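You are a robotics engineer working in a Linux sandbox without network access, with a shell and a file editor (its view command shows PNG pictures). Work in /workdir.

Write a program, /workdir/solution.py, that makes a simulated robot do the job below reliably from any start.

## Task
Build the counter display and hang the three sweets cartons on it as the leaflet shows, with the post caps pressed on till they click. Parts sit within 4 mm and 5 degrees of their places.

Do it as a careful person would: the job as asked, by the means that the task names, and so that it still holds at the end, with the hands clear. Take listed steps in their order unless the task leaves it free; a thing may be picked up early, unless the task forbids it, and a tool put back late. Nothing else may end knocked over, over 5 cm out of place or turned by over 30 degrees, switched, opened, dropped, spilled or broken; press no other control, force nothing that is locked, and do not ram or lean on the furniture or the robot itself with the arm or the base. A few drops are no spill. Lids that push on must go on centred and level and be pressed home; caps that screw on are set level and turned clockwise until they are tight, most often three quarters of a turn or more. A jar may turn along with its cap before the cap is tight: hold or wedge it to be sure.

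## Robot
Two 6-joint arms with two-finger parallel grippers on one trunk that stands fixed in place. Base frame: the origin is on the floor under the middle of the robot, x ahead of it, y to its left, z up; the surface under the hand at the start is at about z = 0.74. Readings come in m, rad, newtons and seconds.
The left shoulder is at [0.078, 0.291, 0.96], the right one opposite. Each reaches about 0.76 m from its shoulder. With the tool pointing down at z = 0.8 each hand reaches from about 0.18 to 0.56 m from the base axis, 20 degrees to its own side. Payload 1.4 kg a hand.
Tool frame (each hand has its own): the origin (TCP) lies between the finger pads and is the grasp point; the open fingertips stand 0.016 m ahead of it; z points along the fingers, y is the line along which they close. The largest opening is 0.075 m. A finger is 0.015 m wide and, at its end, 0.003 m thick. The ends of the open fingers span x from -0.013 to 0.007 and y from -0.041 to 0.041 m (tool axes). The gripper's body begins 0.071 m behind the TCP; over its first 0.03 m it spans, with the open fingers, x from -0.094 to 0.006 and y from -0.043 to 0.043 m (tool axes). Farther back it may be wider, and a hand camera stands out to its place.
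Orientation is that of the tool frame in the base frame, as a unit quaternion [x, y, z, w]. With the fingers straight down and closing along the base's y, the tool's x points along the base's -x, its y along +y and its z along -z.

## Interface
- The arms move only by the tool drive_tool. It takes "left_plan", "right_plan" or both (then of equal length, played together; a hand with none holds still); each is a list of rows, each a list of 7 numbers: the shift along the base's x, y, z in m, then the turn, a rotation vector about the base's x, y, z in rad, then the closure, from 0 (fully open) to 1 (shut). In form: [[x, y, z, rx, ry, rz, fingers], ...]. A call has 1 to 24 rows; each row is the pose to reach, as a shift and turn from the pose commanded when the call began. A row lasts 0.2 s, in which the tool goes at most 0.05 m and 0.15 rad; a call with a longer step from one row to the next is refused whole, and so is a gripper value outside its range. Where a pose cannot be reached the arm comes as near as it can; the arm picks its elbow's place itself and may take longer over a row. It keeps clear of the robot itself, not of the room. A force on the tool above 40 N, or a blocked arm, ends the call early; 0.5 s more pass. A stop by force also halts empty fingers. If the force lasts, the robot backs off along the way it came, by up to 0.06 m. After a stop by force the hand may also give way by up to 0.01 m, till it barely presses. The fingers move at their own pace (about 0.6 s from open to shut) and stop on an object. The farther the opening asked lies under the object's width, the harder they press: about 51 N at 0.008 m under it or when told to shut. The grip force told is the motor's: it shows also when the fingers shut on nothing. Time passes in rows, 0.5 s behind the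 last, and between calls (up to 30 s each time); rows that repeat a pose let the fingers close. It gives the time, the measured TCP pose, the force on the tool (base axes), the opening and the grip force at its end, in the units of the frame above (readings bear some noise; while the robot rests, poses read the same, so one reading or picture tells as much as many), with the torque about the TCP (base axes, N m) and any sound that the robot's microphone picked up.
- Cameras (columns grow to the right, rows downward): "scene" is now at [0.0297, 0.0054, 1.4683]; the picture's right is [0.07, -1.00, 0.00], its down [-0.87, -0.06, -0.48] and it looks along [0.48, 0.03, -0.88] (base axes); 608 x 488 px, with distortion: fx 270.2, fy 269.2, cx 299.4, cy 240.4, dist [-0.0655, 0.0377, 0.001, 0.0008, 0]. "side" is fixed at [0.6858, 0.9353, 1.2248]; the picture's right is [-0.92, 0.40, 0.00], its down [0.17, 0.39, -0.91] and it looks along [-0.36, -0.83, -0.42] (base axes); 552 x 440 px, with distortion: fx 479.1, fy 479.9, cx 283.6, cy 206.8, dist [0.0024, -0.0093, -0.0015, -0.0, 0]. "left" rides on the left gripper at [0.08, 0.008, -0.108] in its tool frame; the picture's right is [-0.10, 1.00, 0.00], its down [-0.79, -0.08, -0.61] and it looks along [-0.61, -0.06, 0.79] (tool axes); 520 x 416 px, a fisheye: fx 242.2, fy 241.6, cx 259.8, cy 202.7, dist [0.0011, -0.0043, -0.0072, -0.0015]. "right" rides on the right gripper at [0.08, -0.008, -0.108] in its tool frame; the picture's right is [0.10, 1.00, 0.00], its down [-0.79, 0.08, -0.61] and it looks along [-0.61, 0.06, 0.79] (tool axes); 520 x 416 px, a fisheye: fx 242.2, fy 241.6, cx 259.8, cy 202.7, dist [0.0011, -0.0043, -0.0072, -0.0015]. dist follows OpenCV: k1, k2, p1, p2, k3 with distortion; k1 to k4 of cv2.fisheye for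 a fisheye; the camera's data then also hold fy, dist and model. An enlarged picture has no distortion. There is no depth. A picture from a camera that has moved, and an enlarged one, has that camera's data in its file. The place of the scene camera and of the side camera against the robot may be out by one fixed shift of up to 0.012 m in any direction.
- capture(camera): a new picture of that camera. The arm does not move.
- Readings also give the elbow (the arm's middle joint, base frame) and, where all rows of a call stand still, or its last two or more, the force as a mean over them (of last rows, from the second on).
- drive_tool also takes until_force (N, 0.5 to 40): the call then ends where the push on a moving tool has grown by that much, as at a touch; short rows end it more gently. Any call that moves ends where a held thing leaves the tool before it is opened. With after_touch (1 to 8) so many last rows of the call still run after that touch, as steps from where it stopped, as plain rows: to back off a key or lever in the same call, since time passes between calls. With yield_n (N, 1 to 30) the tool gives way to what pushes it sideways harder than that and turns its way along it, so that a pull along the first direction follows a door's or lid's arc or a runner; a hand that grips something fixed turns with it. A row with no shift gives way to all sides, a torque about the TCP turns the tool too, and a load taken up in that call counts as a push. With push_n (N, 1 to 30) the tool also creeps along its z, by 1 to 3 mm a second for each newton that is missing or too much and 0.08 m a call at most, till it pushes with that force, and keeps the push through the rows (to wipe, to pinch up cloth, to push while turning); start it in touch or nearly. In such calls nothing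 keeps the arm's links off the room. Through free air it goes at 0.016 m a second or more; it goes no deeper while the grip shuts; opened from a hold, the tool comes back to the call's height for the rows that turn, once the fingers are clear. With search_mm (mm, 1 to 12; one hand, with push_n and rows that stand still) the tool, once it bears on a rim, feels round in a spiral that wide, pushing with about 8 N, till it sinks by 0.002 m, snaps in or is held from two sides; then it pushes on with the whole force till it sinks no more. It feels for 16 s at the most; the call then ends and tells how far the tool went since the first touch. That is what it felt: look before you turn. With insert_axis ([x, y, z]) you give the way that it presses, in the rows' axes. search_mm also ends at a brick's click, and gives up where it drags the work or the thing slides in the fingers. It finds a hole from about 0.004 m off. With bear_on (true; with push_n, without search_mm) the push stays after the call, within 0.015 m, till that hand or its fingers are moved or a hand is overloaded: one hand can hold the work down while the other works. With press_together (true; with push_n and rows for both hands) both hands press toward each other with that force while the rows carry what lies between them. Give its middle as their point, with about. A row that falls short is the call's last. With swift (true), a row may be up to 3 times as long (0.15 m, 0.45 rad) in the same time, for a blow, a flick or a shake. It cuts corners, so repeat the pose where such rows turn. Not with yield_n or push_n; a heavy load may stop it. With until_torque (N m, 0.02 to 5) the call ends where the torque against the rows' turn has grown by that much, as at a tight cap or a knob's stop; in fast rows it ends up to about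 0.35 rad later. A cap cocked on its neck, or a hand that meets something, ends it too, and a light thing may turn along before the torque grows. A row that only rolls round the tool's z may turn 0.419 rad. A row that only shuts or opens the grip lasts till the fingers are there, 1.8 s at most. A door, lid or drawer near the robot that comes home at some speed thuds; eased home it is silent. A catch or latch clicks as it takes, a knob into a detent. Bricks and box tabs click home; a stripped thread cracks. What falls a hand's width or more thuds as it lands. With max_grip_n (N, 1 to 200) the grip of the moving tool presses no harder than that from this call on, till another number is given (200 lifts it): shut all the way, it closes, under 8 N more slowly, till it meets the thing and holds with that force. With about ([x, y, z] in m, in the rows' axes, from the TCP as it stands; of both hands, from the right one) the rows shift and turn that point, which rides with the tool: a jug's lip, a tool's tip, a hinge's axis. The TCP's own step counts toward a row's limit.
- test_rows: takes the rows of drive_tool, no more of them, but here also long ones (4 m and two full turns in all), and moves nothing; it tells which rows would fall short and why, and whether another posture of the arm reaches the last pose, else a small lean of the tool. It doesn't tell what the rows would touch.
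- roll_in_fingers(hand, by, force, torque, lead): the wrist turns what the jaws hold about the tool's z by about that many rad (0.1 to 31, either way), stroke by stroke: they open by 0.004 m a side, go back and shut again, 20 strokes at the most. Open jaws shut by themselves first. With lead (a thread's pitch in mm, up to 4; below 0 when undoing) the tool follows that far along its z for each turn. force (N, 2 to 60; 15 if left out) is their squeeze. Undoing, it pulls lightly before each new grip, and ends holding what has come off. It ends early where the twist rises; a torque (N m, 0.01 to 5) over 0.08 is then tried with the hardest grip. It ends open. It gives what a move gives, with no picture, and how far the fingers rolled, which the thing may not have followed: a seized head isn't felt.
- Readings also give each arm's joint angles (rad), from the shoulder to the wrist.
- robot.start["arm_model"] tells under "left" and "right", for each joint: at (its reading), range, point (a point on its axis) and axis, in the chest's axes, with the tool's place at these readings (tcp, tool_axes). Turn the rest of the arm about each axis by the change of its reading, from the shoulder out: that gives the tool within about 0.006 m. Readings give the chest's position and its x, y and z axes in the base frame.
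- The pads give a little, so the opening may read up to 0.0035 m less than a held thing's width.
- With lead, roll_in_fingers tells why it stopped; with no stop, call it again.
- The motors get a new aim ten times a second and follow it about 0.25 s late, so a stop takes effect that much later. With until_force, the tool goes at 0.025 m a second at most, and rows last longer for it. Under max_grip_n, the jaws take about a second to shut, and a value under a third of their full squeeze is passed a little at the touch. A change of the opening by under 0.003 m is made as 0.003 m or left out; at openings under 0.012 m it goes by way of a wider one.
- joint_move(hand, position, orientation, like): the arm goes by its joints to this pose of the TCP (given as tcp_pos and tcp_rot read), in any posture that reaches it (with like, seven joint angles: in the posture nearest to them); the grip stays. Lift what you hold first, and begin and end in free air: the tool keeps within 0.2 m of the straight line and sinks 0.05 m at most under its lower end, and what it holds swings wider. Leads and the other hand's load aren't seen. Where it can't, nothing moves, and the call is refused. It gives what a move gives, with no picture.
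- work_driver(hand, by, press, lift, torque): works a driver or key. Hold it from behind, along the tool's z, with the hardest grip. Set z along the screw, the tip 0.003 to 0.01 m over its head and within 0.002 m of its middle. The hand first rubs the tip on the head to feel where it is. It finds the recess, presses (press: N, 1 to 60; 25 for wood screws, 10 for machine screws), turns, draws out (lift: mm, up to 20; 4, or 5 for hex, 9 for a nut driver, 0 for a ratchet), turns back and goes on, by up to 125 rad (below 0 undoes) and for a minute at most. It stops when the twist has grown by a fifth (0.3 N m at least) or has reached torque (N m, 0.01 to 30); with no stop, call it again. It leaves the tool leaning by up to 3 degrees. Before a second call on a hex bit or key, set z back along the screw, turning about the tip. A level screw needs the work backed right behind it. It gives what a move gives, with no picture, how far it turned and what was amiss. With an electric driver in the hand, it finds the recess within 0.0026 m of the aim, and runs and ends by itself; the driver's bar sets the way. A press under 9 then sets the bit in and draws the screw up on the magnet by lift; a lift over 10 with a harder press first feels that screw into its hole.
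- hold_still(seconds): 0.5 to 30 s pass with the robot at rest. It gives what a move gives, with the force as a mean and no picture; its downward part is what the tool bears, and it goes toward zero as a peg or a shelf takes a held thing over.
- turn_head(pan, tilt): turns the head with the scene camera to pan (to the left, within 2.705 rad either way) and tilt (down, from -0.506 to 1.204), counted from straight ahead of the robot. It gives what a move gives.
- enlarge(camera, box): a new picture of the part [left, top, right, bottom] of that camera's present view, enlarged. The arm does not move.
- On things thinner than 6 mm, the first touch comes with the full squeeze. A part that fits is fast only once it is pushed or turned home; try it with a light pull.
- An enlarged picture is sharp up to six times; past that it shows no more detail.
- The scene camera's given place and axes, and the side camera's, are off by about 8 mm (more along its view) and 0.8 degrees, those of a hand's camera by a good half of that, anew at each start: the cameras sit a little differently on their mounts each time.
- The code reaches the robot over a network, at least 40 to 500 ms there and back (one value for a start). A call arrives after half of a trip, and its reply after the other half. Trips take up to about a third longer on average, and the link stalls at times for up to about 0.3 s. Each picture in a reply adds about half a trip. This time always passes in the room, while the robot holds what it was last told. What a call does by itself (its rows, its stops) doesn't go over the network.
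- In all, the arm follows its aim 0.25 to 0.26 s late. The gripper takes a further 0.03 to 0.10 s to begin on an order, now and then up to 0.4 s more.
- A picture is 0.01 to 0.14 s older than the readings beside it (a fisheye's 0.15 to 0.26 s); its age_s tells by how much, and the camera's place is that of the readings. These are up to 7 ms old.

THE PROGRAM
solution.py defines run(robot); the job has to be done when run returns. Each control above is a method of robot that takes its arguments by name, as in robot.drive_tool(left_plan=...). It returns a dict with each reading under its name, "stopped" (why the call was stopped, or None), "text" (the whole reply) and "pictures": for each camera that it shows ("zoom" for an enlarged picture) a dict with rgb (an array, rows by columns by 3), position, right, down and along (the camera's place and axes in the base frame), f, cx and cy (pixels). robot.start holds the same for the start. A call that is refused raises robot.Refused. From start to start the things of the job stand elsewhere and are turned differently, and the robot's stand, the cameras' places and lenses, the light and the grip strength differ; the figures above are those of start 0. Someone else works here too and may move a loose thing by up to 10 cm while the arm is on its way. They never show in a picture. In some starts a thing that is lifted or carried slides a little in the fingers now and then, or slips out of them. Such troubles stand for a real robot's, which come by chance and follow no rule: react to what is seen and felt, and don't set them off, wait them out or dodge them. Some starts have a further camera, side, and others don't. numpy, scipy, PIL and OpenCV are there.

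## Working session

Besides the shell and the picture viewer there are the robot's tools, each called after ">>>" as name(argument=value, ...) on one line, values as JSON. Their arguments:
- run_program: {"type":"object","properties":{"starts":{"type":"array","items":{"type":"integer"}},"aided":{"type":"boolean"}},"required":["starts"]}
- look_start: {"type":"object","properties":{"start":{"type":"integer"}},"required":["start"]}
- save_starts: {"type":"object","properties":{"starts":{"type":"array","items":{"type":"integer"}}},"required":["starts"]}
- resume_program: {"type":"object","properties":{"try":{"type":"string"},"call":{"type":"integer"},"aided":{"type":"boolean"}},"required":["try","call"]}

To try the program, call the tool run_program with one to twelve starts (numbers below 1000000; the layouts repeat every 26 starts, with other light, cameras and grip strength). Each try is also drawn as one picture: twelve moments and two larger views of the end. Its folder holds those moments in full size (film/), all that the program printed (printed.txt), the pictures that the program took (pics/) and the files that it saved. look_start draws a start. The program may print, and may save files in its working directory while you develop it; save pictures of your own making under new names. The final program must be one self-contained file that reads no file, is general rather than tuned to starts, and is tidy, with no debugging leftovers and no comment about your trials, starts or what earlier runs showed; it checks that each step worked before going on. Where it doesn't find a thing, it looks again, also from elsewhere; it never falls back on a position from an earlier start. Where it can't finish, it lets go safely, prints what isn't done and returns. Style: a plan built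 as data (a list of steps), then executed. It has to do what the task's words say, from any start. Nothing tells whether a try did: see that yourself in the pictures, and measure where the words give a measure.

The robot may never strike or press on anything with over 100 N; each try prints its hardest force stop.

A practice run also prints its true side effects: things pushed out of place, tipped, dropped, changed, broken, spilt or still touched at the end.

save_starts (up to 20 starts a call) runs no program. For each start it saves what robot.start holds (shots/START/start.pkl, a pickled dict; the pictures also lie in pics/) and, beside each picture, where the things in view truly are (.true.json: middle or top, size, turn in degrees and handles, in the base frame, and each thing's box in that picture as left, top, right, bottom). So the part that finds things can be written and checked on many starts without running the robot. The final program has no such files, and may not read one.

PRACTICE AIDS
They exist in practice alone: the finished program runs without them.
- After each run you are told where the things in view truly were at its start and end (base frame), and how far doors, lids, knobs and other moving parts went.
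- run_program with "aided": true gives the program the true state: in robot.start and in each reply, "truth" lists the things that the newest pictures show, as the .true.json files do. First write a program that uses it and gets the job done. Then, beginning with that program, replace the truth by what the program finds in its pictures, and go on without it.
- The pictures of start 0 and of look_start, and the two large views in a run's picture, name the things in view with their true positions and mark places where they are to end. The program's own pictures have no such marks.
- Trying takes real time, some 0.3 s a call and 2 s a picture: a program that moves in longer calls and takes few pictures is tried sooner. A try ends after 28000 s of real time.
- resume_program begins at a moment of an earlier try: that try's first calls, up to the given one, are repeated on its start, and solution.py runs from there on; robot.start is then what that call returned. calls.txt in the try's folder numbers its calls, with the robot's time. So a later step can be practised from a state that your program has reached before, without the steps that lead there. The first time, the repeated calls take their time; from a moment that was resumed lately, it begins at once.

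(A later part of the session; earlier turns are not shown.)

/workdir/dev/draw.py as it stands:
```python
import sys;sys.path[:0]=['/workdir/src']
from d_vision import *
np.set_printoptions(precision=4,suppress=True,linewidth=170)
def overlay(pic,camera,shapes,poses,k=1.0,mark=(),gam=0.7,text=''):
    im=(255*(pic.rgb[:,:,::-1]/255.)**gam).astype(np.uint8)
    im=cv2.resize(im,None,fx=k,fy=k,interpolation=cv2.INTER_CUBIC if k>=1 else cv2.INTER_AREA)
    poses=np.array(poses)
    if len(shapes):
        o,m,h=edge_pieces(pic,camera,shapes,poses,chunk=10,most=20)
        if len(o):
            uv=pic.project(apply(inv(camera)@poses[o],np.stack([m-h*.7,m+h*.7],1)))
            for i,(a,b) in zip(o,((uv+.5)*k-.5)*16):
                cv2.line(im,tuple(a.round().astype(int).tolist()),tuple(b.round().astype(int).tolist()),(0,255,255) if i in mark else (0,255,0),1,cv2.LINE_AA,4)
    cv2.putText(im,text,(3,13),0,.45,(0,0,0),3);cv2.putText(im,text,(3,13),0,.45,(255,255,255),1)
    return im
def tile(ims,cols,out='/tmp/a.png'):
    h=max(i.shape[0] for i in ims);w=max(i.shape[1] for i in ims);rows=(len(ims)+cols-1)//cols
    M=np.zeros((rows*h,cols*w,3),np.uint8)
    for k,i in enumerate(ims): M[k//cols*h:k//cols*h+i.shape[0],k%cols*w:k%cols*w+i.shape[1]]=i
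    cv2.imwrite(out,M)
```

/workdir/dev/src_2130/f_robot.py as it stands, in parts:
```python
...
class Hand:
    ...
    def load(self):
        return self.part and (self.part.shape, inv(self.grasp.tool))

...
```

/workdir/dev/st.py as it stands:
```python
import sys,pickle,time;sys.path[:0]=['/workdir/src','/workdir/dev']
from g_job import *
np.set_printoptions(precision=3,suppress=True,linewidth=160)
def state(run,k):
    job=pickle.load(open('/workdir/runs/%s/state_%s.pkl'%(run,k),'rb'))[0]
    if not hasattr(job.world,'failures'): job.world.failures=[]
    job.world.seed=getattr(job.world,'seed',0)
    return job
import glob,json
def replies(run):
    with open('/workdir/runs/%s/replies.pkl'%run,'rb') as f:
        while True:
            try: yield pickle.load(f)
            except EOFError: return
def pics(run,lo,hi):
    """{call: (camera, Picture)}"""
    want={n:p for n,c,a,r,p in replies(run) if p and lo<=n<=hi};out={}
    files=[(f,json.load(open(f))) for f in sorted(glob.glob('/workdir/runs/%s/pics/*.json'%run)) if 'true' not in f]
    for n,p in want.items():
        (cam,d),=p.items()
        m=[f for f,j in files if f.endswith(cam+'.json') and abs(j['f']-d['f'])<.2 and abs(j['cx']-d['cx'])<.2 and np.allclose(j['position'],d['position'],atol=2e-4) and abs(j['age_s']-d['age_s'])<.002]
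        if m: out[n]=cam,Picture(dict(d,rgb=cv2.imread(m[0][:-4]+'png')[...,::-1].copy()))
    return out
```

```bash
cd /workdir; grep -v "miss\|MEM" runs/034_start339/trace.txt | grep "post" | head -24 | cut -c1-230; grep -n "heard" runs/034_start339/trace.txt | cut -c1-160 | head -20; sed -n 10,34p dev/tracing.py | cut -c1-260
```

```text
[30 62/177] leg post 1.6 right at [-5.0, 0.0, 167.0] z [0.97, 0.0, -0.26] w24 -> socket 0 [25.0, 120.0, 10.0]
[33 86/190] look020 r m0.66/182 cam[0.9 -0.1 -0.9 -0.2 -0.2 0.1] | post q0.74 d[-1.2 0.7 0.0 -0.2 -0.4 -0.4] ERR[-1.2, 0.7, 0.0] yaw-0 tilt 0/0
[39 94/211] look021 r m0.68/218 cam[2.1 -1.5 0.1 -0.2 -0.1 -0.2] | post q0.64 d[1.5 -1.7 -0.7 -0.2 -0.4 -1.1] ERR[-1.2, -0.0, 0.3] yaw-1 tilt 2/2
[39 94/211] leg post 0.6 right at [-6.0, 1.0, 169.0] z [0.96, 0.02, -0.27] w24 -> socket 0 [25.0, 120.0, 10.0]
[41 100/221] TROUBLE the post slipped out of the right hand 
[54 111/259] found post [-28.0, -48.0, 20.0] ERR[-0.5, 0.3, -0.3] yaw-0 tilt 90/90 v0.76 m0.80(t90) v0.69 m0.73(t90) v0.69 m0.73(t90)
[55 111/266] leg post 7.3 right at [4.0, 0.0, 62.0] z [-0.71, 0.0, 0.71] w24 -> air [-179.0, -95.0, 185.0]
[60 127/290] found post [-28.0, -48.0, 21.0] ERR[-1.1, 0.2, 0.6] yaw-0 tilt 90/90 v1.00 m0.63(t90) v0.29 m0.64(t90) v0.30 m0.64(t90)
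[66 141/311] look025 r m0.47/294 cam[0.5 0.1 -1.1 0.1 0.2 -0.1] | post q0.48 d[1.0 1.4 3.5 -0.5 0.2 -0.1] ERR[0.8, 0.1, 0.5] yaw-0 tilt 91/89
[66 141/312] leg post 5.8 right at [3.0, -1.0, 59.0] z [-0.71, -0.01, 0.71] w24 -> air [-179.0, -95.0, 185.0]
[70 145/325] look026 r m0.58/392 cam[-1.4 -0.0 0.1 0.0 0.0 -0.0] | post q0.60 d[0.0 0.0 -0.8 0.1 -0.2 -0.2] ERR[-0.6, 0.3, 0.5] yaw-0 tilt 86/94
[74 151/342] look027 l m0.64/456 cam[-4.3 -0.5 0.5 0.2 0.0 0.2] | post q0.76 d[-0.1 -0.5 0.3 -0.1 0.2 0.2] ERR[-0.5, -0.4, 0.1] yaw-0 tilt 86/94
[83 166/379] look028 l m0.61/440 cam[0.2 0.1 -0.1 -0.1 -0.0 0.1] | post q0.71 d[-0.3 -1.7 -2.0 -0.1 0.7 0.4] ERR[-0.8, 0.2, 1.0] yaw-0 tilt 85/95
[83 166/379] leg post 0.5 left at [4.0, 2.0, 150.0] z [-0.86, 0.01, -0.51] w24 -> socket 0 [25.0, 120.0, 10.0]
[89 171/396] look029 l m0.65/505 cam[-0.7 -1.7 0.1 -0.0 0.1 0.0] | post q0.71 d[0.3 0.0 -0.0 -0.0 0.2 0.1] ERR[-0.7, -0.1, 0.0] yaw-1 tilt 2/178 | foot q0.58 d[0.1 -0.0 -0.4 0.0 0.0 0.0] ERR[0.1, -0.0, -0.3] yaw0 tilt 0/0
[97 177/410] look030 l m0.63/470 cam[-0.7 -0.8 0.2 0.0 -0.2 0.0] | post q0.70 d[0.0 -0.1 -0.0 0.0 0.1 0.1] ERR[-0.2, -0.1, -0.2] yaw0 tilt 0/180 | foot q0.58 d[0.1 0.1 -0.1 0.0 -0.0 -0.0] ERR[0.3, 0.1, -0.4] yaw-0 tilt 0/0
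[105 189/433] look031 l m0.71/169 cam[0.3 0.3 0.7 0.0 0.1 0.1] | post q0.75 d[0.1 0.5 -0.3 -0.0 0.1 0.2] ERR[0.4, 0.5, -0.6] yaw0 tilt 0/180
[105 189/433] sits post [ 0.1  0.5 -0.3 -0.   0.1  0.2]
[106 189/435] leg post 1.1 right at [-4.0, 0.0, 148.0] z [0.87, 0.0, -0.5] w24 -> socket 1 [25.0, -120.0, 10.0]
[110 199/450] look032 r m0.73/142 cam[-0.5 0.1 0.9 -0.0 -0.1 0.0] | post q0.74 d[0.1 0.3 0.4 -0.1 0.0 -0.2] ERR[0.1, 0.3, 0.4] yaw-0 tilt 0/0
[116 206/470] look033 r m0.70/218 cam[-0.2 -0.8 0.8 0.1 0.0 -0.0] | post q0.67 d[0.9 -1.2 -0.4 -0.2 -0.2 -0.0] ERR[-0.1, 0.2, 0.3] yaw-0 tilt 2/2
[116 206/470] leg post 1.1 right at [-4.0, 0.0, 148.0] z [0.87, 0.0, -0.5] w24 -> socket 1 [25.0, -120.0, 10.0]
[120 210/481] look034 r m0.56/315 cam[-0.1 0.7 0.7 0.1 0.1 -0.0] | post q0.61 d[0.1 -0.1 -0.0 0.1 -0.1 -0.2] ERR[0.8, 0.5, 0.4] yaw-1 tilt 0/0 | foot q0.47 d[-0.0 -0.0 -0.3 -0.1 0.1 0.1] ERR[0.2, 0.0, -0.7] yaw0 tilt 0/0
[124 214/492] look035 r m0.56/278 cam[-0.7 0.0 0.8 0.1 0.0 -0.1] | post q0.59 d[-0.3 -0.1 0.1 0.0 0.1 -0.2] ERR[0.4, -0.5, 0.5] yaw-0 tilt 0/0 | foot q0.49 d[-0.1 -0.1 0.0 -0.0 0.0 0.0] ERR[0.1, -0.1, -0.7] yaw0 tilt 0/0
50:[40 98/218]    drive right 11 {} F [-0.4, -1.5, 0.0] w 0.0 42.1 stopped in row 8 (right hand): the held thing left the tool; the commanded pose is now the me
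657:[674 1084/2476]    drive right 3 {} F [1.2, 0.2, 18.7] w 0.0 0.0  heard: snap
        s.n+=1;s.t=reply.get('time_s',s.t)
        m=__import__('resource').getrusage(0).ru_maxrss>>10
        if m>getattr(s,'mem',0)+25: s.mem=m;s.say('MEM',m)
        with open('replies.pkl','ab') as f: pickle.dump((s.n,control,args,{k:v for k,v in reply.items() if k!='pictures'},{c:{k:v for k,v in d.items() if k!='rgb'} for c,d in reply.get('pictures',{}).items()}),f)
        if reply.get('truth'):
            s.truth=reply['truth']
            if s.K is None:
                c=[t['centre'] for t in s.truth if t['name']=='plain pegboard']
                if c: s.K=pose([c[0][0]+.03,c[0][1]-.315,.749])
        if control=='drive_tool':
            h='left' if 'left_plan' in args else 'right';o={k:v for k,v in args.items() if 'plan' not in k}
            snd=[l for l in reply['text'].split('\n') if 'sound' in l.lower() or 'heard' in l.lower()]
            snd+=[l[:150] for l in reply['text'].split('\n') if 'out of reach' in l]
            if o or reply['stopped'] or snd: s.say('   drive',h,len(args[h+'_plan']),o,'F',reply[h+'_force'],'w',reply[h+'_width'],reply[h+'_finger_force'],reply['stopped'] or '',*snd)
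    def drove(s,hand,postures,options):
        s.last=step_between(hand.arm.frames(postures[-1])[-1],hand.arm.frames(hand.joints)[-1])
        s.say('      miss',hand.name[0],len(postures),(s.last[:3]*1000).round(1).tolist(),(s.last[3:]/DEG).round(1).tolist(),'dq',((hand.joints-postures[-1])/DEG).round(2).tolist())
    def err(s,part):
        if s.K is None or part.pose is None: return ''
        c=apply(part.pose,part.shape.centre+([0,0,0] if part.kind!='foot' else [0,0,-.0016]))
        ts=[t for t in s.truth if NAMES[part.kind] in t['name'] and 'tilt' in t]
        if not ts: return ''
        t=min(ts,key=lambda t:norm(apply(inv(s.K),t['centre'])-c))
        yaw=(np.arctan2(part.pose[1,1],part.pose[0,1])/DEG-t['yaw']+90)%180-90
        return 'ERR%s yaw%.0f tilt %.0f/%d'%((1000*(c-apply(inv(s.K),t['centre']))).round(1).tolist(),yaw,np.arccos(part.pose[2,2].clip(-1,1))/DEG,t['tilt'])
```

```bash
cd /workdir; for f in $(grep -l "post q[^|]*tilt [0-3]/1[78][0-9]" runs/0[12]*/trace.txt runs/03*/trace.txt); do echo $f $(grep -c "heard: snap" $f) $(grep -c "did not click" $f) $(grep -c "\] cap 7" $f); done; grep -n "post" src/b_shapes.py | head; grep -n "def slot_shift" -A22 src/e_finding.py
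```

```text
runs/017_start106/trace.txt 1 0 6
runs/019_start149/trace.txt 0 0 0
runs/034_start339/trace.txt 1 5 6
243:    "post": Shape(box((-10, -3.4), span(12), (0, 250)), box((3.4, 10), span(12), (0, 250)),
381:def slot_shift(T, views, bodies):
382-    """The shift by whole slots with which a post lies farther along than pose T has it. Its edges hardly tell."""
383-    most = 4
384-    heights = FIRST_SLOT + SLOT_PITCH * np.arange(-most, SLOTS + most)
385-    seen = np.zeros(len(heights))
386-    for view in views:
387-        eye = apply(inv(T), view.eye)
388-        P = apply(T, np.array([(10 * np.sign(eye[0]), y, z) for z in heights for y in (-6.5, 0, 6.5)]) * MM)
389-        left, slot, right = view.sample(view.colours[2], P).reshape(-1, 3).T
390-        face, facing = np.minimum(left, right), abs(eye[0]) / norm(P[1::3] - view.eye, axis=1)
391-        clear = view.clear(P, bodies).reshape(-1, 3).all(1) & (view.grain(P[1::3]) < 6 * MM * facing)
392-        dark = clear & (face - slot > 0.35) & (np.abs(left - right) < 0.4)
393-        if dark.sum() > 1:
394-            seen += np.where(dark, 1, -1 * (clear & (face - slot < 0.08) & (face > np.median(face[dark]) - 1.3)))
395-    shifts = np.arange(-most, most + 1)
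396-    return at(z=SLOT_PITCH * shifts[(sliding_window_view(seen, SLOTS).sum(1) - 0.2 * np.abs(shifts)).argmax()])
397-
398-
399-LOOKS_ALIKE = {"post": turn(Z, 90), "notched": half_turn(Y, 42.5)}
400-
401-
402-def distinct(part, poses):
403-    """The best few of the voted poses that differ from one another."""
```

```bash
cd /workdir; sed -n 95,215p src/b_shapes.py | cut -c1-200
```

```text
def span(half, middle=0):
    return middle - half, middle + half


def lines(piece):
    return piece[0], []


def solid(piece):
    return [], piece[1]


def planes_of(bodies):
    """The solids of (shape, pose) pairs as planes in the outer frame."""
    return np.concatenate([np.zeros((0, FACES, 4))] + [shape.planes @ inv(T) for shape, T in bodies])


def gap(shape, T, planes):
    """For each of the poses T, how far the shape stays from the solids; at most FAR."""
    out = np.full(len(T), FAR)
    if not len(planes) or not len(T):
        return out
    if len(T) > 2 * BATCH:
        return np.concatenate([gap(shape, some, planes) for some in np.array_split(T, len(T) // BATCH)])
    planes, T = planes.astype(np.float32), T.astype(np.float32)
    centres = T @ np.append(shape.centre, 1).astype(np.float32)
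    s, i = np.nonzero((np.swapaxes(planes, 0, 1) @ centres.T).max(0) < FAR + shape.radius + shape.pad)
    local = planes[s] @ T[i]
    g, k = np.nonzero((shape.middles @ local.transpose(1, 2, 0)).max(0) < FAR / 2 + shape.spreads[:, None] + shape.pad)
    distances = np.ascontiguousarray(np.swapaxes(local[k] @ shape.groups[g], 0, 1))
    np.minimum.at(out, i[k], distances.max(0).min(1) - shape.pad)
    return out


def hidden(P, eye, planes, skin=0.0004):
    """Which points have a solid between them and the eye."""
    if len(P) > 2 * BATCH:
        return np.concatenate([hidden(some, eye, planes, skin) for some in np.array_split(P, len(P) // BATCH)])
    at_eye = planes @ np.append(eye, 1)
    outside = at_eye.max(1) + 2 * min(skin, 0) > 0
    planes, at_eye = planes[outside], at_eye[outside]
    height = (planes[..., :3] @ P.T + planes[..., 3:] + skin).astype(np.float32)
    rise = at_eye[..., None].astype(np.float32) + skin - height
    t = -height / np.where(np.abs(rise) < 1e-9, 1e-9, rise)
    return (np.where(rise < 0, t, 0).max(1).clip(0) < np.where(rise >= 0, t, 1).min(1).clip(None, 1)).any(0)


# ---------------------------------------------------------------- the robot's shape

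OPEN = 0.075
HAND_SIGHT = np.array([-0.61, 0, 0.79])


def finger(s, z, x, thick, **kw):
    return Shape(solid(prism(*[rect((x[i], 7), (0, s * thick[i]), z[i]) for i in (0, 1)])), **kw)


FINGERS = {s: [finger(s, (16, -15), (-5, -34), (3, 10), spacing=3.5),
               finger(s, (-15, -62), (-34, -100), (10, 29), spacing=9, pad=0.5)] for s in (1, -1)}
PADS = Shape(solid(box((-7, 7), span(0.5), (-15, 16))), spacing=2)      # the space midway between the pads
PALM = Shape(solid(box((-94, 7), span(43), (-85, -62))), solid(box((-90, -12), span(31), (-190, -85))),
             solid(box((-15, 75), span(14), (-131, -117))), solid(box((71, 105), span(23), (-140, -104))), spacing=12, pad=3)
LIMBS = [Shape(solid(box(*size)), spacing=28, pad=8) for size in (
    (span(45, 10), span(48), (-110, 40)), (span(42), span(46), (-40, 305)),
    ((-10, 250), span(38), (18, 98)), ((-35, 100), span(38), (-108, 38)))]


def hand_bodies(T, width):
    """The hand's shapes with their poses, for tool poses T and openings."""
    shift = np.asarray(width)[..., None] * Y / 2
    return [(PALM, T)] + [(shape, T @ pose(s * shift)) for s in (1, -1) for shape in FINGERS[s]]


TRUNK = Shape(solid(box((-80, 138), span(455), (795, 848))), solid(box((-65, 15), span(40), (848, 1400))),
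              solid(box((-70, 70), span(70), (1400, 1520))))
# The arms refuse to come nearer to the trunk than this, going by their own readings.
GUARD = Shape(solid(prism(*[[(x, y, z) for x, z in ((-100, 775), (148, 775), (160, 787), (160, 858), (148, 870), (-100, 870))]
                            for y in span(478)])), solid(box((-65, 40), span(65), (848, 1400))), spacing=2000)


# ---------------------------------------------------------------- the kit

TABLE_Z, MAT_Z = -9, 749
POST_X, POST_Y, POST_TOP = 25, 120, 260
FIRST_SLOT, SLOT_PITCH, SLOTS = 45, 20, 9
NOTCHES = (70, 0, -70)
HOLDERS = ((95, -230), (95, -320))
RACK_Y, RACKS = 315, {"sign": -120, "plain": -30, "notched": 60}
RAIL_Y, RAIL_TOP = (-220, -290, -360), 50
MAT_X, MAT_Y = (-210, 150), span(450)

TABLE_X, TABLE_Y = (-255, 470), (-630, 560)
MAT = Shape(box(MAT_X, MAT_Y, (TABLE_Z + 0.5, 0)), spacing=1000)
STANDS = Shape(*[box(span(21.5, x), span(23.5, y), (0, 30)) for x, y in HOLDERS],
               *[box((x + s * 4, x + s * 11.7), span(70, RACK_Y), (0, 17.5)) for x in RACKS.values() for s in (-1, 1)],
               box(span(3), span(95, RAIL_Y[1]), (0, RAIL_TOP)), spacing=1000)
FOOT = Shape(box(span(64.7), span(149.8), (2.3, 9.8)),
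             *[box(span(13.8, POST_X), span(15.8, s * POST_Y), (9.8, 45)) for s in (-1, 1)], spacing=1000)
TABLE = Shape(solid(box((-250, 600), (-600, 1500), (-60, TABLE_Z))), spacing=2000)
ROOM = Shape(solid(prism(rect((165, 420), (40, 520), TABLE_Z), rect((260, 420), (40, 520), 270))),
             solid(box((170, 500), (480, 1200), (TABLE_Z, 150))), solid(box((-40, 170), (540, 1200), (TABLE_Z, 10))),
             solid(box((480, 600), span(1500), (-100, 1500))), spacing=2000)


def slots():
    return [(loop([(x, -2.5, z - 5.5), (x, 2.5, z - 5.5), (x, 2.5, z + 5.5), (x, -2.5, z + 5.5)]), [])
            for x in (-10.1, 10.1) for z in FIRST_SLOT + SLOT_PITCH * np.arange(SLOTS)]


def notched_board():
    top = [(-114, 85)]
    for y in sorted(NOTCHES):
        top += [(y - 12.5, 85), (y - 10.5, 81), (y - 10.5, 77), (y + 10.5, 77), (y + 10.5, 81), (y + 12.5, 85)]
    top.append((114, 85))
    teeth = [solid(plate(span(3), t)) for t in ([(-114, 77)] + top[:4], top[4:10], top[10:16], top[16:] + [(114, 77)])]
    return Shape(lines(plate(span(3), [(-114, 0)] + top + [(114, 0)])), solid(box(span(3), span(114), (0, 77))), *teeth)


def carton():
    tab = [(-26, 65), (-26, 89), (-19, 96), (19, 96), (26, 89), (26, 65)]
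```

```bash
cd /workdir; sed -n 240,251p src/b_shapes.py | cut -c1-200; grep -v "miss\|MEM" runs/017_start106/trace.txt | grep "post q[^|]*tilt [0-3]/1[78][0-9]\|heard\|press \|leg cap" | cut -c1-170 | head -20; ls runs/034_start339/pics | sed -n 1,400p | tr '\n' ' ' | cut -c1-900; grep -v "miss\|MEM" runs/034_start339/trace.txt | sed -n '60,100p' | grep "look0" | cut -c1-60
```

```text
SHAPES = {
    "foot": FOOT,
    "post": Shape(box((-10, -3.4), span(12), (0, 250)), box((3.4, 10), span(12), (0, 250)),
                  solid(box(span(4), span(5), (0, 250))), *slots()),
    "plain": Shape(box(span(3), span(114), (0, 70))),
    "notched": notched_board(),
    "sign": Shape(box(span(3), span(114), (0, 50))),
    "hook": hook(),
    "cap": cap(),
    "carton": carton(),
}
[245 411/633] look054 l m0.81/216 cam[0.8 -0.3 1.6 0.0 0.1 0.0] | post q0.82 d[0.5 0.1 -0.4 0.0 0.3 0.0] ERR[0.6, 0.0, -0.5] yaw0 tilt 0/180
[281 459/695] look060 r m0.60/517 cam[-1.0 1.9 1.0 -0.5 -0.2 0.0] | plain q0.51 d[-0.1 -0.0 -0.3 -0.1 -0.3 0.0] ERR[-0.3, -0.3, -0.1] yaw0 tilt 1/2 | post q0.61 d[-0.1 0.
[292 475/718] look061 r m0.61/523 cam[-0.2 -0.1 -0.2 -0.0 -0.0 -0.0] | plain q0.54 d[-0.0 -0.1 -0.0 -0.0 -0.0 -0.1] ERR[0.3, -0.3, 0.2] yaw-0 tilt 0/0 | post q0.58 d[-0.0
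[303 491/742] look062 r m0.60/525 cam[-0.1 -0.1 -0.3 0.0 -0.1 -0.0] | plain q0.49 d[0.1 -0.0 0.0 -0.0 -0.1 -0.1] ERR[0.0, -0.2, 0.1] yaw0 tilt 0/0 | post q0.60 d[-0.1 -0.
[335 539/802] look066 l m0.60/647 cam[-0.8 0.5 -1.0 -0.3 -0.1 -0.1] | notched q0.66 d[0.1 -0.0 -0.0 -0.0 0.2 -0.0] ERR[-0.3, 0.2, 0.8] yaw-1 tilt 1/1 | post q0.47 d[0.1 0
[526 794/1155] look097 r m0.56/329 cam[0.2 1.2 0.7 0.1 0.2 0.2] | sign q0.71 d[-0.3 0.2 -0.3 -0.0 0.8 0.1] ERR[0.2, -0.4, 0.2] yaw-0 tilt 1/1 | post q0.44 d[0.4 -0.5 -0.0
[539 817/1199] leg cap 2.2 left at [-6.0, 0.0, 19.0] z [0.64, 0.0, -0.77] w29 -> top 0 [25.0, 120.0, 252.0]
[551 840/1221] leg cap 1.1 left at [-7.0, -0.0, 18.0] z [0.64, 0.0, -0.77] w29 -> top 0 [25.0, 120.0, 252.0]
[562 854/1243]    drive left 3 {} F [-1.1, 1.1, 17.4] w 0.0281 31.6  heard: snap
[591 892/1292] leg cap 13.9 right at [0.0, -4.0, 20.0] z [0.0, 0.5, -0.87] w25 -> air [-222.0, 115.0, 212.0]
[602 909/1305] leg cap 11.5 right at [1.0, -2.0, 19.0] z [-0.0, 0.51, -0.86] w25 -> air [-146.0, 45.0, 231.0]
[619 933/1331] leg cap 5.8 left at [-10.0, 0.0, 5.0] z [0.98, -0.0, 0.19] w29 -> table [-79.0, 420.0, 12.0]
[626 943/1342] leg cap 1.6 left at [-10.0, 0.0, 8.0] z [1.0, 0.0, 0.0] w29 -> top 1 [25.0, -120.0, 252.0]
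[639 961/1356] leg cap 1.1 left at [-12.0, -0.0, 9.0] z [1.0, 0.0, 0.02] w29 -> top 1 [25.0, -120.0, 252.0]
[643 968/1364] look120 l m0.54/229 cam[0.2 0.8 -1.0 0.0 -0.2 0.2] | cap q0.50 d[-0.1 -0.0 -0.0 0.1 -1.2 0.1] ERR[-0.1, 0.2, -0.7] yaw0 tilt 1/2 | post q0.54 d[0.6 0.5 -0.
[654 980/1378] look121 l m0.62/205 cam[-1.5 0.7 -0.7 -0.0 -0.1 -0.0] | cap q0.52 d[2.9 0.3 2.7 0.1 -2.8 0.2] ERR[3.7, -0.7, 1.8] yaw1 tilt 3/1 | post q0.71 d[-0.4 -0.1 -0
[661 993/1395] look122 l m0.62/224 cam[-1.0 0.7 -0.8 -0.0 -0.1 -0.0] | cap q0.53 d[-3.5 -0.2 -3.1 -0.2 3.5 -0.1] ERR[-0.4, -0.6, -0.3] yaw0 tilt 3/1 | post q0.72 d[-0.5 0
[674 1010/1432] look123 l m0.58/242 cam[-1.0 0.7 -0.5 -0.0 -0.1 0.1] | cap q0.50 d[2.9 0.2 2.8 -0.1 -2.4 -0.2] ERR[2.5, -0.1, 2.1] yaw-0 tilt 3/3 | post q0.70 d[0.4 -0.1 
[683 1026/1470] look124 l m0.62/230 cam[-0.5 0.4 -0.6 0.0 -0.1 0.1] | cap q0.53 d[-0.0 0.0 -0.1 -0.4 0.2 0.0] ERR[2.9, -0.2, 2.2] yaw0 tilt 1/1 | post q0.69 d[-0.4 0.1 0.
[690 1039/1505] look125 l m0.62/216 cam[-0.3 0.4 -0.4 -0.0 -0.1 0.1] | cap q0.53 d[-2.4 -0.3 -2.0 0.5 0.9 -0.0] ERR[-0.0, -0.7, 0.5] yaw0 tilt 1/1 | post q0.68 d[-0.2 0.0
000_left.json 000_left.png 000_right.json 000_right.png 000_scene.json 000_scene.png 000_side.json 000_side.png 004_scene.json 004_scene.png 005_zoom.json 005_zoom.png 006_zoom.json 006_zoom.png 007_zoom.json 007_zoom.png 008_zoom.json 008_zoom.png 009_zoom.json 009_zoom.png 010_zoom.json 010_zoom.png 011_zoom.json 011_zoom.png 012_zoom.json 012_zoom.png 015_left.json 015_left.png 017_left.json 017_left.png 020_left.json 020_left.png 022_left.json 022_left.png 026_right.json 026_right.png 029_right.json 029_right.png 031_right.json 031_right.png 034_right.json 034_right.png 037_scene.json 037_scene.png 040_right.json 040_right.png 041_zoom.json 041_zoom.png 046_right.json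 046_right.png 047_zoom.json 047_zoom.png 048_zoom.json 048_zoom.png 058_scene.json 058_scene.png 059_zoom.json 059_zoom.png 060_zoom.json 060_zoom.png 061_zoom.json 061_zoom.png 062_zoom.json 062_zoom.png 063_zoom.json 
[116 206/470] look033 r m0.70/218 cam[-0.2 -0.8 0.8 0.1 0.0 
[120 210/481] look034 r m0.56/315 cam[-0.1 0.7 0.7 0.1 0.1 -
[124 214/492] look035 r m0.56/278 cam[-0.7 0.0 0.8 0.1 0.0 -
[131 223/513] look036 r m0.67/199 cam[-0.0 -0.4 1.0 0.0 -0.2
[138 235/538] look037 l m0.61/455 cam[-0.2 -0.2 1.1 0.3 -0.1
[144 243/557] look038 l m0.61/654 cam[-0.7 -0.6 0.7 0.1 -0.0
[149 251/578] look039 l m0.59/411 cam[0.7 0.8 0.1 0.3 0.2 0.
[154 260/600] look040 r m0.62/175 cam[-1.3 0.1 -0.1 0.0 0.1 
[163 275/632] look041 r m0.62/307 cam[0.1 0.7 -1.4 0.2 0.2 -
[168 279/648] look042 r m0.62/276 cam[-0.5 0.1 -2.3 0.1 0.1 
[173 282/658] look043 r m0.63/323 cam[0.2 -0.0 -1.7 0.0 0.0 
[181 303/710] look044 r m0.65/244 cam[-1.2 -0.7 0.5 -0.2 0.2
[188 318/733] look045 l m0.61/332 cam[0.7 0.2 -0.5 0.1 0.2 0
```

```bash
cd /workdir; grep -v "miss\|MEM" runs/017_start106/trace.txt | grep "leg post\|sits post\|look054" | cut -c1-150 | tail -5;  grep -v "miss\|MEM" runs/017_start106/trace.txt | grep "cap\|heard" | tail -22 | cut -c1-130; cd dev; python3 - <<'EOF'
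from st import *
import cv2
ims=[]
for k in (31,36,37):
    d=load('/workdir/runs/034_start339/looks/%03d.pkl'%k)
    ims+=[cv2.resize(p.rgb[...,::-1],(520,416)) for p in d['pics']]
print(len(ims))
ims=ims[:9];ims+=[0*ims[0]]*(-len(ims)%3)
cv2.imwrite('/tmp/a.png',np.vstack([np.hstack(ims[i:i+3]) for i in range(0,len(ims),3)]))
EOF
```

```text
[146 247/399] leg post 1.6 right at [-2.0, -1.0, 126.0] z [1.0, 0.05, 0.01] w24 -> socket 1 [25.0, -120.0, 10.0]
[210 367/564] leg post 5.7 right at [-1.0, -0.0, 126.0] z [0.98, 0.05, 0.17] w24 -> air [-224.0, -114.0, 389.0]
[228 392/605] leg post 0.4 left at [5.0, -0.0, 82.0] z [-0.87, -0.02, 0.5] w24 -> socket 1 [25.0, -120.0, 260.0]
[245 411/633] look054 l m0.81/216 cam[0.8 -0.3 1.6 0.0 0.1 0.0] | post q0.82 d[0.5 0.1 -0.4 0.0 0.3 0.0] ERR[0.6, 0.0, -0.5] yaw0 tilt 0/180
[245 411/633] sits post [ 0.5  0.1 -0.4  0.   0.3  0. ]
[732 1098/1645] leg cap 3.6 left at [-11.0, -0.0, 10.0] z [1.0, -0.0, 0.02] w29 -> top 1 [25.0, -120.0, 252.0]
[734 1100/1651] leg cap 4.8 left at [-11.0, -0.0, 10.0] z [1.0, -0.0, 0.02] w29 -> top 1 [25.0, -120.0, 252.0]
[736 1102/1657] leg cap 6.0 left at [-11.0, -0.0, 10.0] z [1.0, -0.0, 0.02] w29 -> top 1 [25.0, -120.0, 252.0]
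[738 1103/1662] leg cap 6.5 left at [-11.0, -0.0, 10.0] z [1.0, -0.0, 0.02] w29 -> table [-163.0, -70.0, 12.0]
[740 1109/1676] leg cap 6.3 left at [-11.0, -0.0, 10.0] z [1.0, -0.0, 0.02] w29 -> table [-134.0, -111.0, 12.0]
[749 1121/1701] found cap [-126.0, -120.0, 13.0] ERR[-0.6, -0.0, 0.9] yaw0 tilt 91/90 0.92*0.62(t91) 0.92*0.62(t91) 0.93*0.57(t90)
[749 1121/1701] leg cap 3.1 right at [-10.0, 0.0, 7.0] z [0.98, 0.0, 0.17] w29 -> top 1 [25.0, -120.0, 252.0]
[755 1135/1718] found cap None  -3.08*0.01(t91) -3.67*0.01(t90)
[755 1135/1718] TROUBLE the cap is not where it was
[764 1141/1735] found cap [-138.0, -44.0, 13.0] ERR[-0.2, -0.2, 0.5] yaw0 tilt 90/90 0.93*0.58(t90) 0.85*0.60(t90) 0.70*0.64(t107)
[765 1141/1738] leg cap 2.7 right at [10.0, 0.0, 9.0] z [-0.98, 0.0, 0.17] w29 -> top 1 [25.0, -120.0, 252.0]
[769 1151/1748] found cap [-137.0, -46.0, 13.0] ERR[0.7, -1.6, 0.6] yaw-1 tilt 91/90 0.92*0.68(t91) 0.92*0.68(t91) 0.82*0.71(t91)
[777 1160/1764] look136 r m0.53/319 cam[-0.3 -0.1 -0.2 0.2 0.1 -0.0] | cap q0.50 d[2.4 -0.5 0.8 -1.7 -0.0 -0.2] ERR[0.2, -0.8, 0.8
[777 1160/1764] leg cap 1.7 right at [8.0, 1.0, 8.0] z [-0.98, -0.01, 0.17] w29 -> top 1 [25.0, -120.0, 252.0]
[781 1166/1777] look137 r m0.49/335 cam[0.8 0.5 1.3 -0.2 -0.1 0.5] | cap q0.51 d[0.1 -0.0 -0.5 0.6 -1.2 -0.1] ERR[-0.2, -1.2, -0.1
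[789 1179/1806] look138 r m0.53/386 cam[0.2 -0.4 1.5 -0.1 -0.1 0.2] | cap q0.52 d[0.4 -0.2 -0.3 1.0 0.9 0.6] ERR[0.3, -0.3, -0.6] 
[799 1195/1844] look139 r m0.56/365 cam[-1.1 -0.4 1.3 -0.1 -0.2 0.1] | cap q0.52 d[-0.4 0.1 0.3 0.2 -1.1 0.5] ERR[0.2, -1.1, -0.2]
[803 1200/1855] cap 7 [-1.2 -0.7 -2.4 -3.9  7.8 -1.8] [0.4, -0.1, 6.4]
[804 1201/1858] cap 13 [ -1.5  -0.3  -6.  -10.8  13.9   2.9] [-0.5, -0.5, 13.8]
[805 1202/1862] cap 17 [ -1.9  -0.8  -8.9 -18.8  22.9   2.7] [-0.5, 0.3, 15.2]
[806 1204/1865] cap 21 [ -1.8  -0.6 -12.8 -23.8  34.1   3.2] [-0.7, 0.4, 20.3]
[807 1205/1869] cap 25 [ -1.7  -0.3 -17.1 -34.2  53.5   3.8] [0.4, 0.0, 21.8]Traceback (most recent call last):
  File "<stdin>", line 5, in <module>
NameError: name 'load' is not defined. Did you mean: 'float'?
```

View /tmp/a.png

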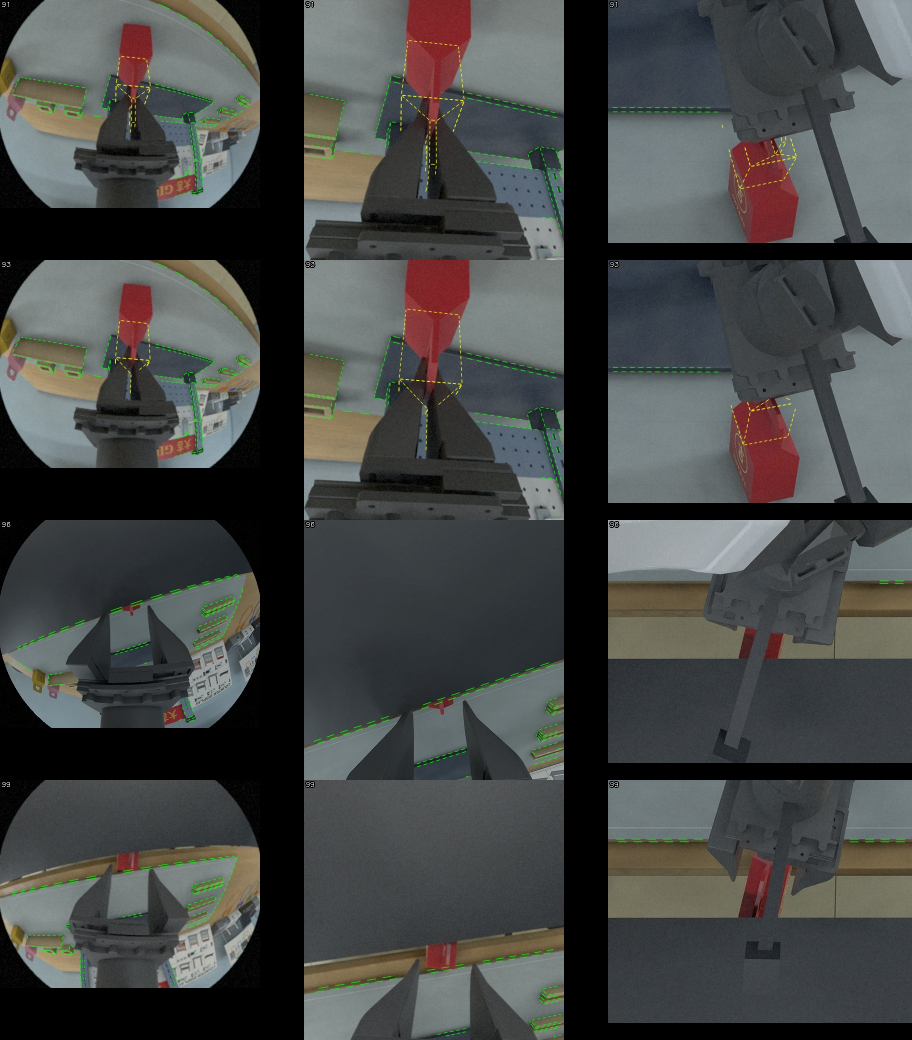

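```bash
cd /workdir/dev; python3 - <<'EOF'
from t27 import *
ims=[]
for k in (27,28,31,36,37):
    d=load('/workdir/runs/034_start339/looks/%03d.pkl'%k)
    ims+=[cv2.resize(p.rgb[...,::-1],(520,416)) for p in d['pics'][1:]]
print(len(ims))
ims=ims[:9];ims+=[0*ims[0]]*(-len(ims)%3)
cv2.imwrite('/tmp/a.png',np.vstack([np.hstack(ims[i:i+3]) for i in range(0,len(ims),3)]))
EOF
```

```text
8
```

View /tmp/a.png

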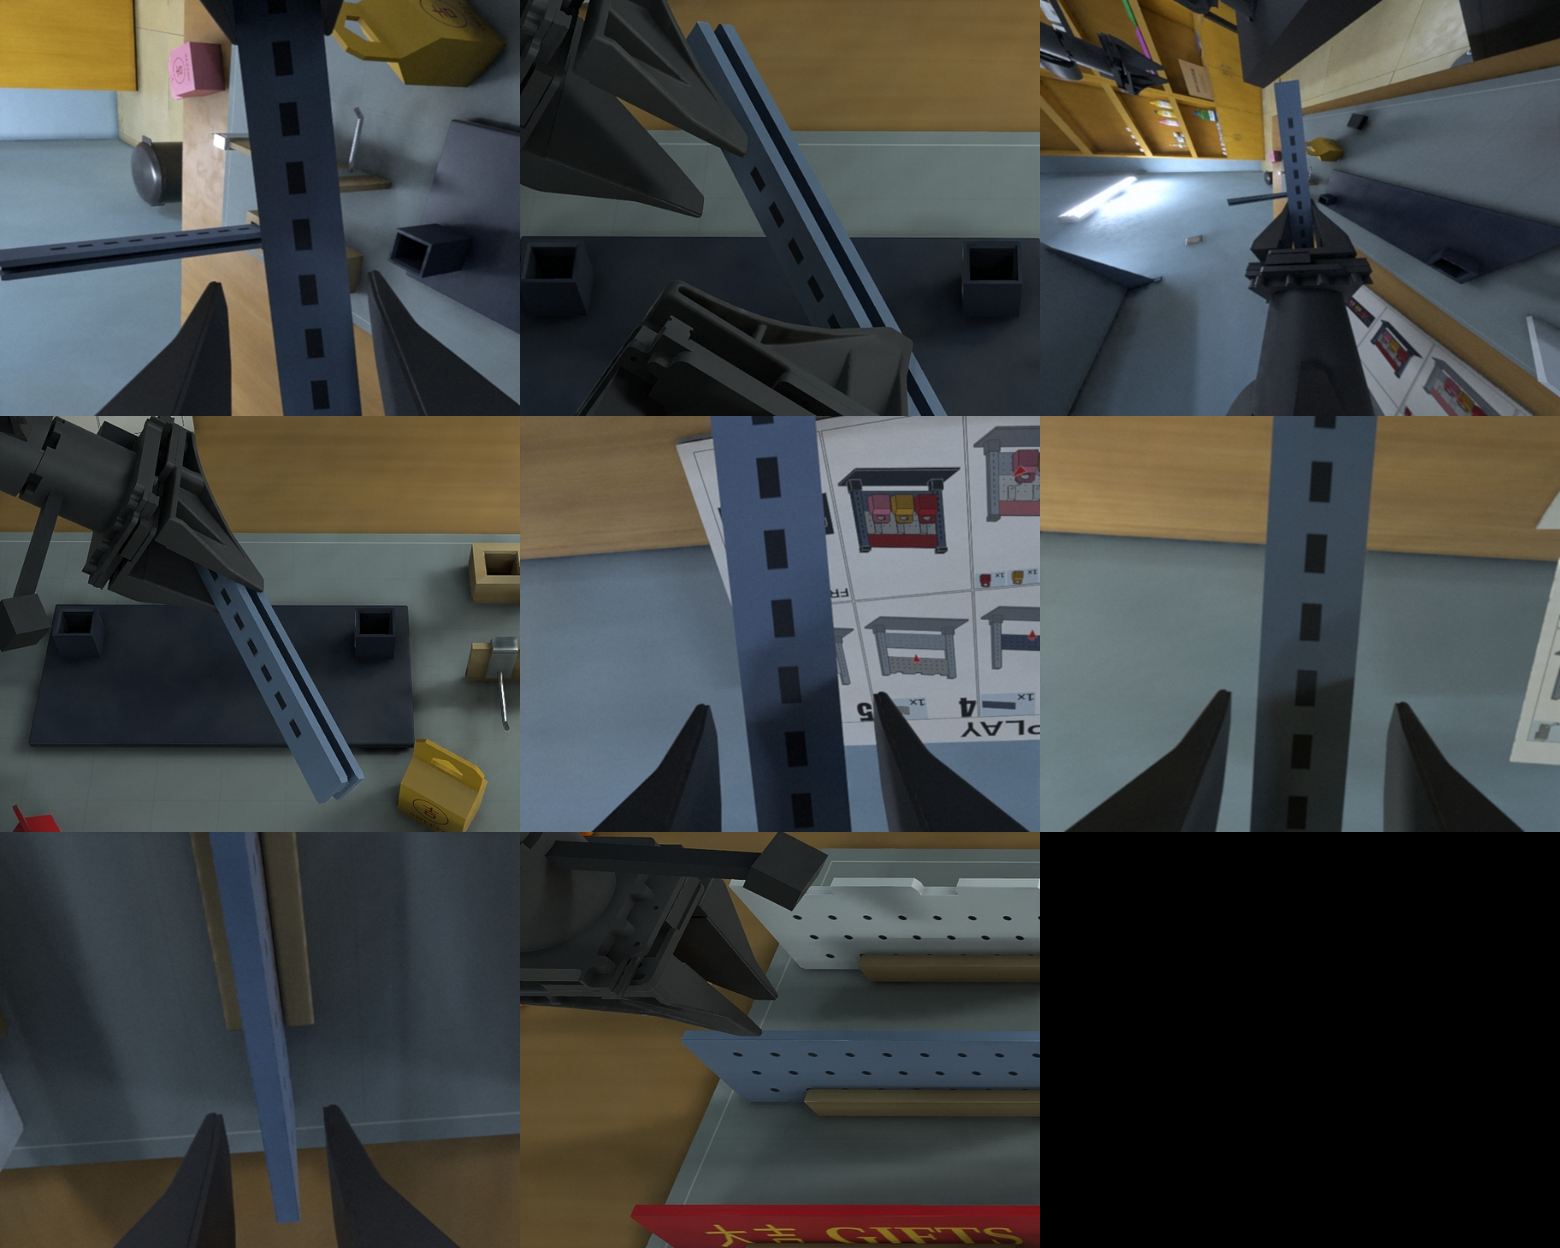

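```bash
cd /workdir; grep -l "post slipped\|DROP post" runs/0[2-3]*/trace.txt | while read f; do echo "== $f"; grep -v "miss\|MEM" $f | grep -A14 "post slipped" | grep "slipped\|found post" | head -3 | cut -c1-130; grep "post q[^|]*tilt [0-3]/" $f | grep -o "post q[^|]*" | grep -o "tilt [0-9/]*" | sort | uniq -c | awk '{printf "%s:%s ",$3,$1}'; echo; done; python3 - <<'EOF'
import pickle
f=open('/workdir/runs/034_start339/replies.pkl','rb')
while True:
    try: r=pickle.load(f)
    except EOFError: break
    if r[0] in (105,106,107) and r[3].get('truth'): print([t for t in r[3]['truth'] if 'post' in t['name'] and 'cap' not in t['name']]);break
EOF
grep -n "def lettering" -A28 src/e_finding.py
```

```text
== runs/024_start224/trace.txt
[185 267/508] TROUBLE the post slipped out of the right hand 
[197 278/526] found post None  v1.00 m0.10(t5) v1.00 m0.08(t2) v1.00 m0.05(t2)
[199 290/536] found post None  v1.00 m0.10(t5) v1.00 m0.09(t1) v1.00 m0.05(t2)
0/0:2 1/0:1 1/1:3 2/2:1 
== runs/025_start260/trace.txt
[62 132/152] TROUBLE the post slipped out of the right hand 
[73 141/166] found post [211.0, -230.0, 34.0] ERR[-9.7, 2.1, 12.0] yaw0 tilt 79/100 v0.62 m0.70(t79) v0.67 m0.61(t78) v0.56 m0.45(
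[79 157/178] found post [217.0, -233.0, 24.0] ERR[-4.0, -1.5, 2.0] yaw1 tilt 80/100 v0.76 m0.67(t80) v0.81 m0.58(t80) v0.78 m0.41(
0/0:13 1/1:1 1/2:1 
== runs/025_start262/trace.txt
0/0:17 1/0:3 1/1:1 1/2:1 2/1:1 2/2:1 
== runs/025_start269/trace.txt
[60 122/160] TROUBLE the post slipped out of the right hand 
[71 130/173] found post [197.0, -225.0, 38.0] ERR[-28.0, 4.6, 15.8] yaw-3 tilt 72/100 v1.00 m0.19(t5) v0.41 m0.57(t72) v0.62 m0.48
[76 140/182] found post [210.0, -233.0, 29.0] ERR[-15.1, -3.0, 7.1] yaw4 tilt 79/100 v0.65 m0.34(t79) v0.32 m0.37(t75) v0.30 m0.37
0/0:21 1/0:1 1/1:1 2/2:1 
== runs/034_start339/trace.txt
[41 100/221] TROUBLE the post slipped out of the right hand 
[54 111/259] found post [-28.0, -48.0, 20.0] ERR[-0.5, 0.3, -0.3] yaw-0 tilt 90/90 v0.76 m0.80(t90) v0.69 m0.73(t90) v0.69 m0.73(t
[60 127/290] found post [-28.0, -48.0, 21.0] ERR[-1.1, 0.2, 0.6] yaw-0 tilt 90/90 v1.00 m0.63(t90) v0.29 m0.64(t90) v0.30 m0.64(t9
0/0:14 0/180:10 1/180:1 2/178:1 2/2:2 
[{'name': 'grooved post', 'centre': [0.49, 0.2, 0.884], 'size': [0.024, 0.02, 0.25], 'yaw': -90.0, 'tilt': 180, 'foot_top_z': [0.759, 1.009]}, {'name': 'grooved post', 'centre': [0.56, -0.24, 0.874], 'size': [0.024, 0.02, 0.25], 'yaw': -90.0, 'tilt': 0, 'foot_top_z': [0.749, 0.999]}]
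364:def lettering(T, views, bodies):
365-    """Where the sign's face is red, on a grid, if the sign is at pose T; nan where no view shows it. Both faces read alike."""
366-    y, z = np.mgrid[-100:101:2.5, 5:46:2.5].reshape(2, -1)
367-    total, weight = np.zeros((2, len(y)))
368-    for view in views:
369-        facing = unit(apply(inv(T), view.eye))[0]
370-        P = apply(T, np.c_[np.sign(facing) * np.c_[3 + 0 * y, y], z] * MM)
371-        detail = view.clear(P, bodies) * (abs(facing) / view.grain(P)) ** 2 * (view.grain(P) < 0.02 * abs(facing))
372-        total, weight = total + detail * view.sample(view.mask("red"), P), weight + detail
373-    return total / np.where(weight > 0, weight, np.nan)
374-
375-
376-def likeness(a, b):
377-    both = np.isfinite(a + b)
378-    return np.corrcoef(a[both], b[both])[0, 1] if both.sum() > 200 and a[both].std() * b[both].std() > 0 else 0
379-
380-
381-def slot_shift(T, views, bodies):
382-    """The shift by whole slots with which a post lies farther along than pose T has it. Its edges hardly tell."""
383-    most = 4
384-    heights = FIRST_SLOT + SLOT_PITCH * np.arange(-most, SLOTS + most)
385-    seen = np.zeros(len(heights))
386-    for view in views:
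387-        eye = apply(inv(T), view.eye)
388-        P = apply(T, np.array([(10 * np.sign(eye[0]), y, z) for z in heights for y in (-6.5, 0, 6.5)]) * MM)
389-        left, slot, right = view.sample(view.colours[2], P).reshape(-1, 3).T
390-        face, facing = np.minimum(left, right), abs(eye[0]) / norm(P[1::3] - view.eye, axis=1)
391-        clear = view.clear(P, bodies).reshape(-1, 3).all(1) & (view.grain(P[1::3]) < 6 * MM * facing)
392-        dark = clear & (face - slot > 0.35) & (np.abs(left - right) < 0.4)
```

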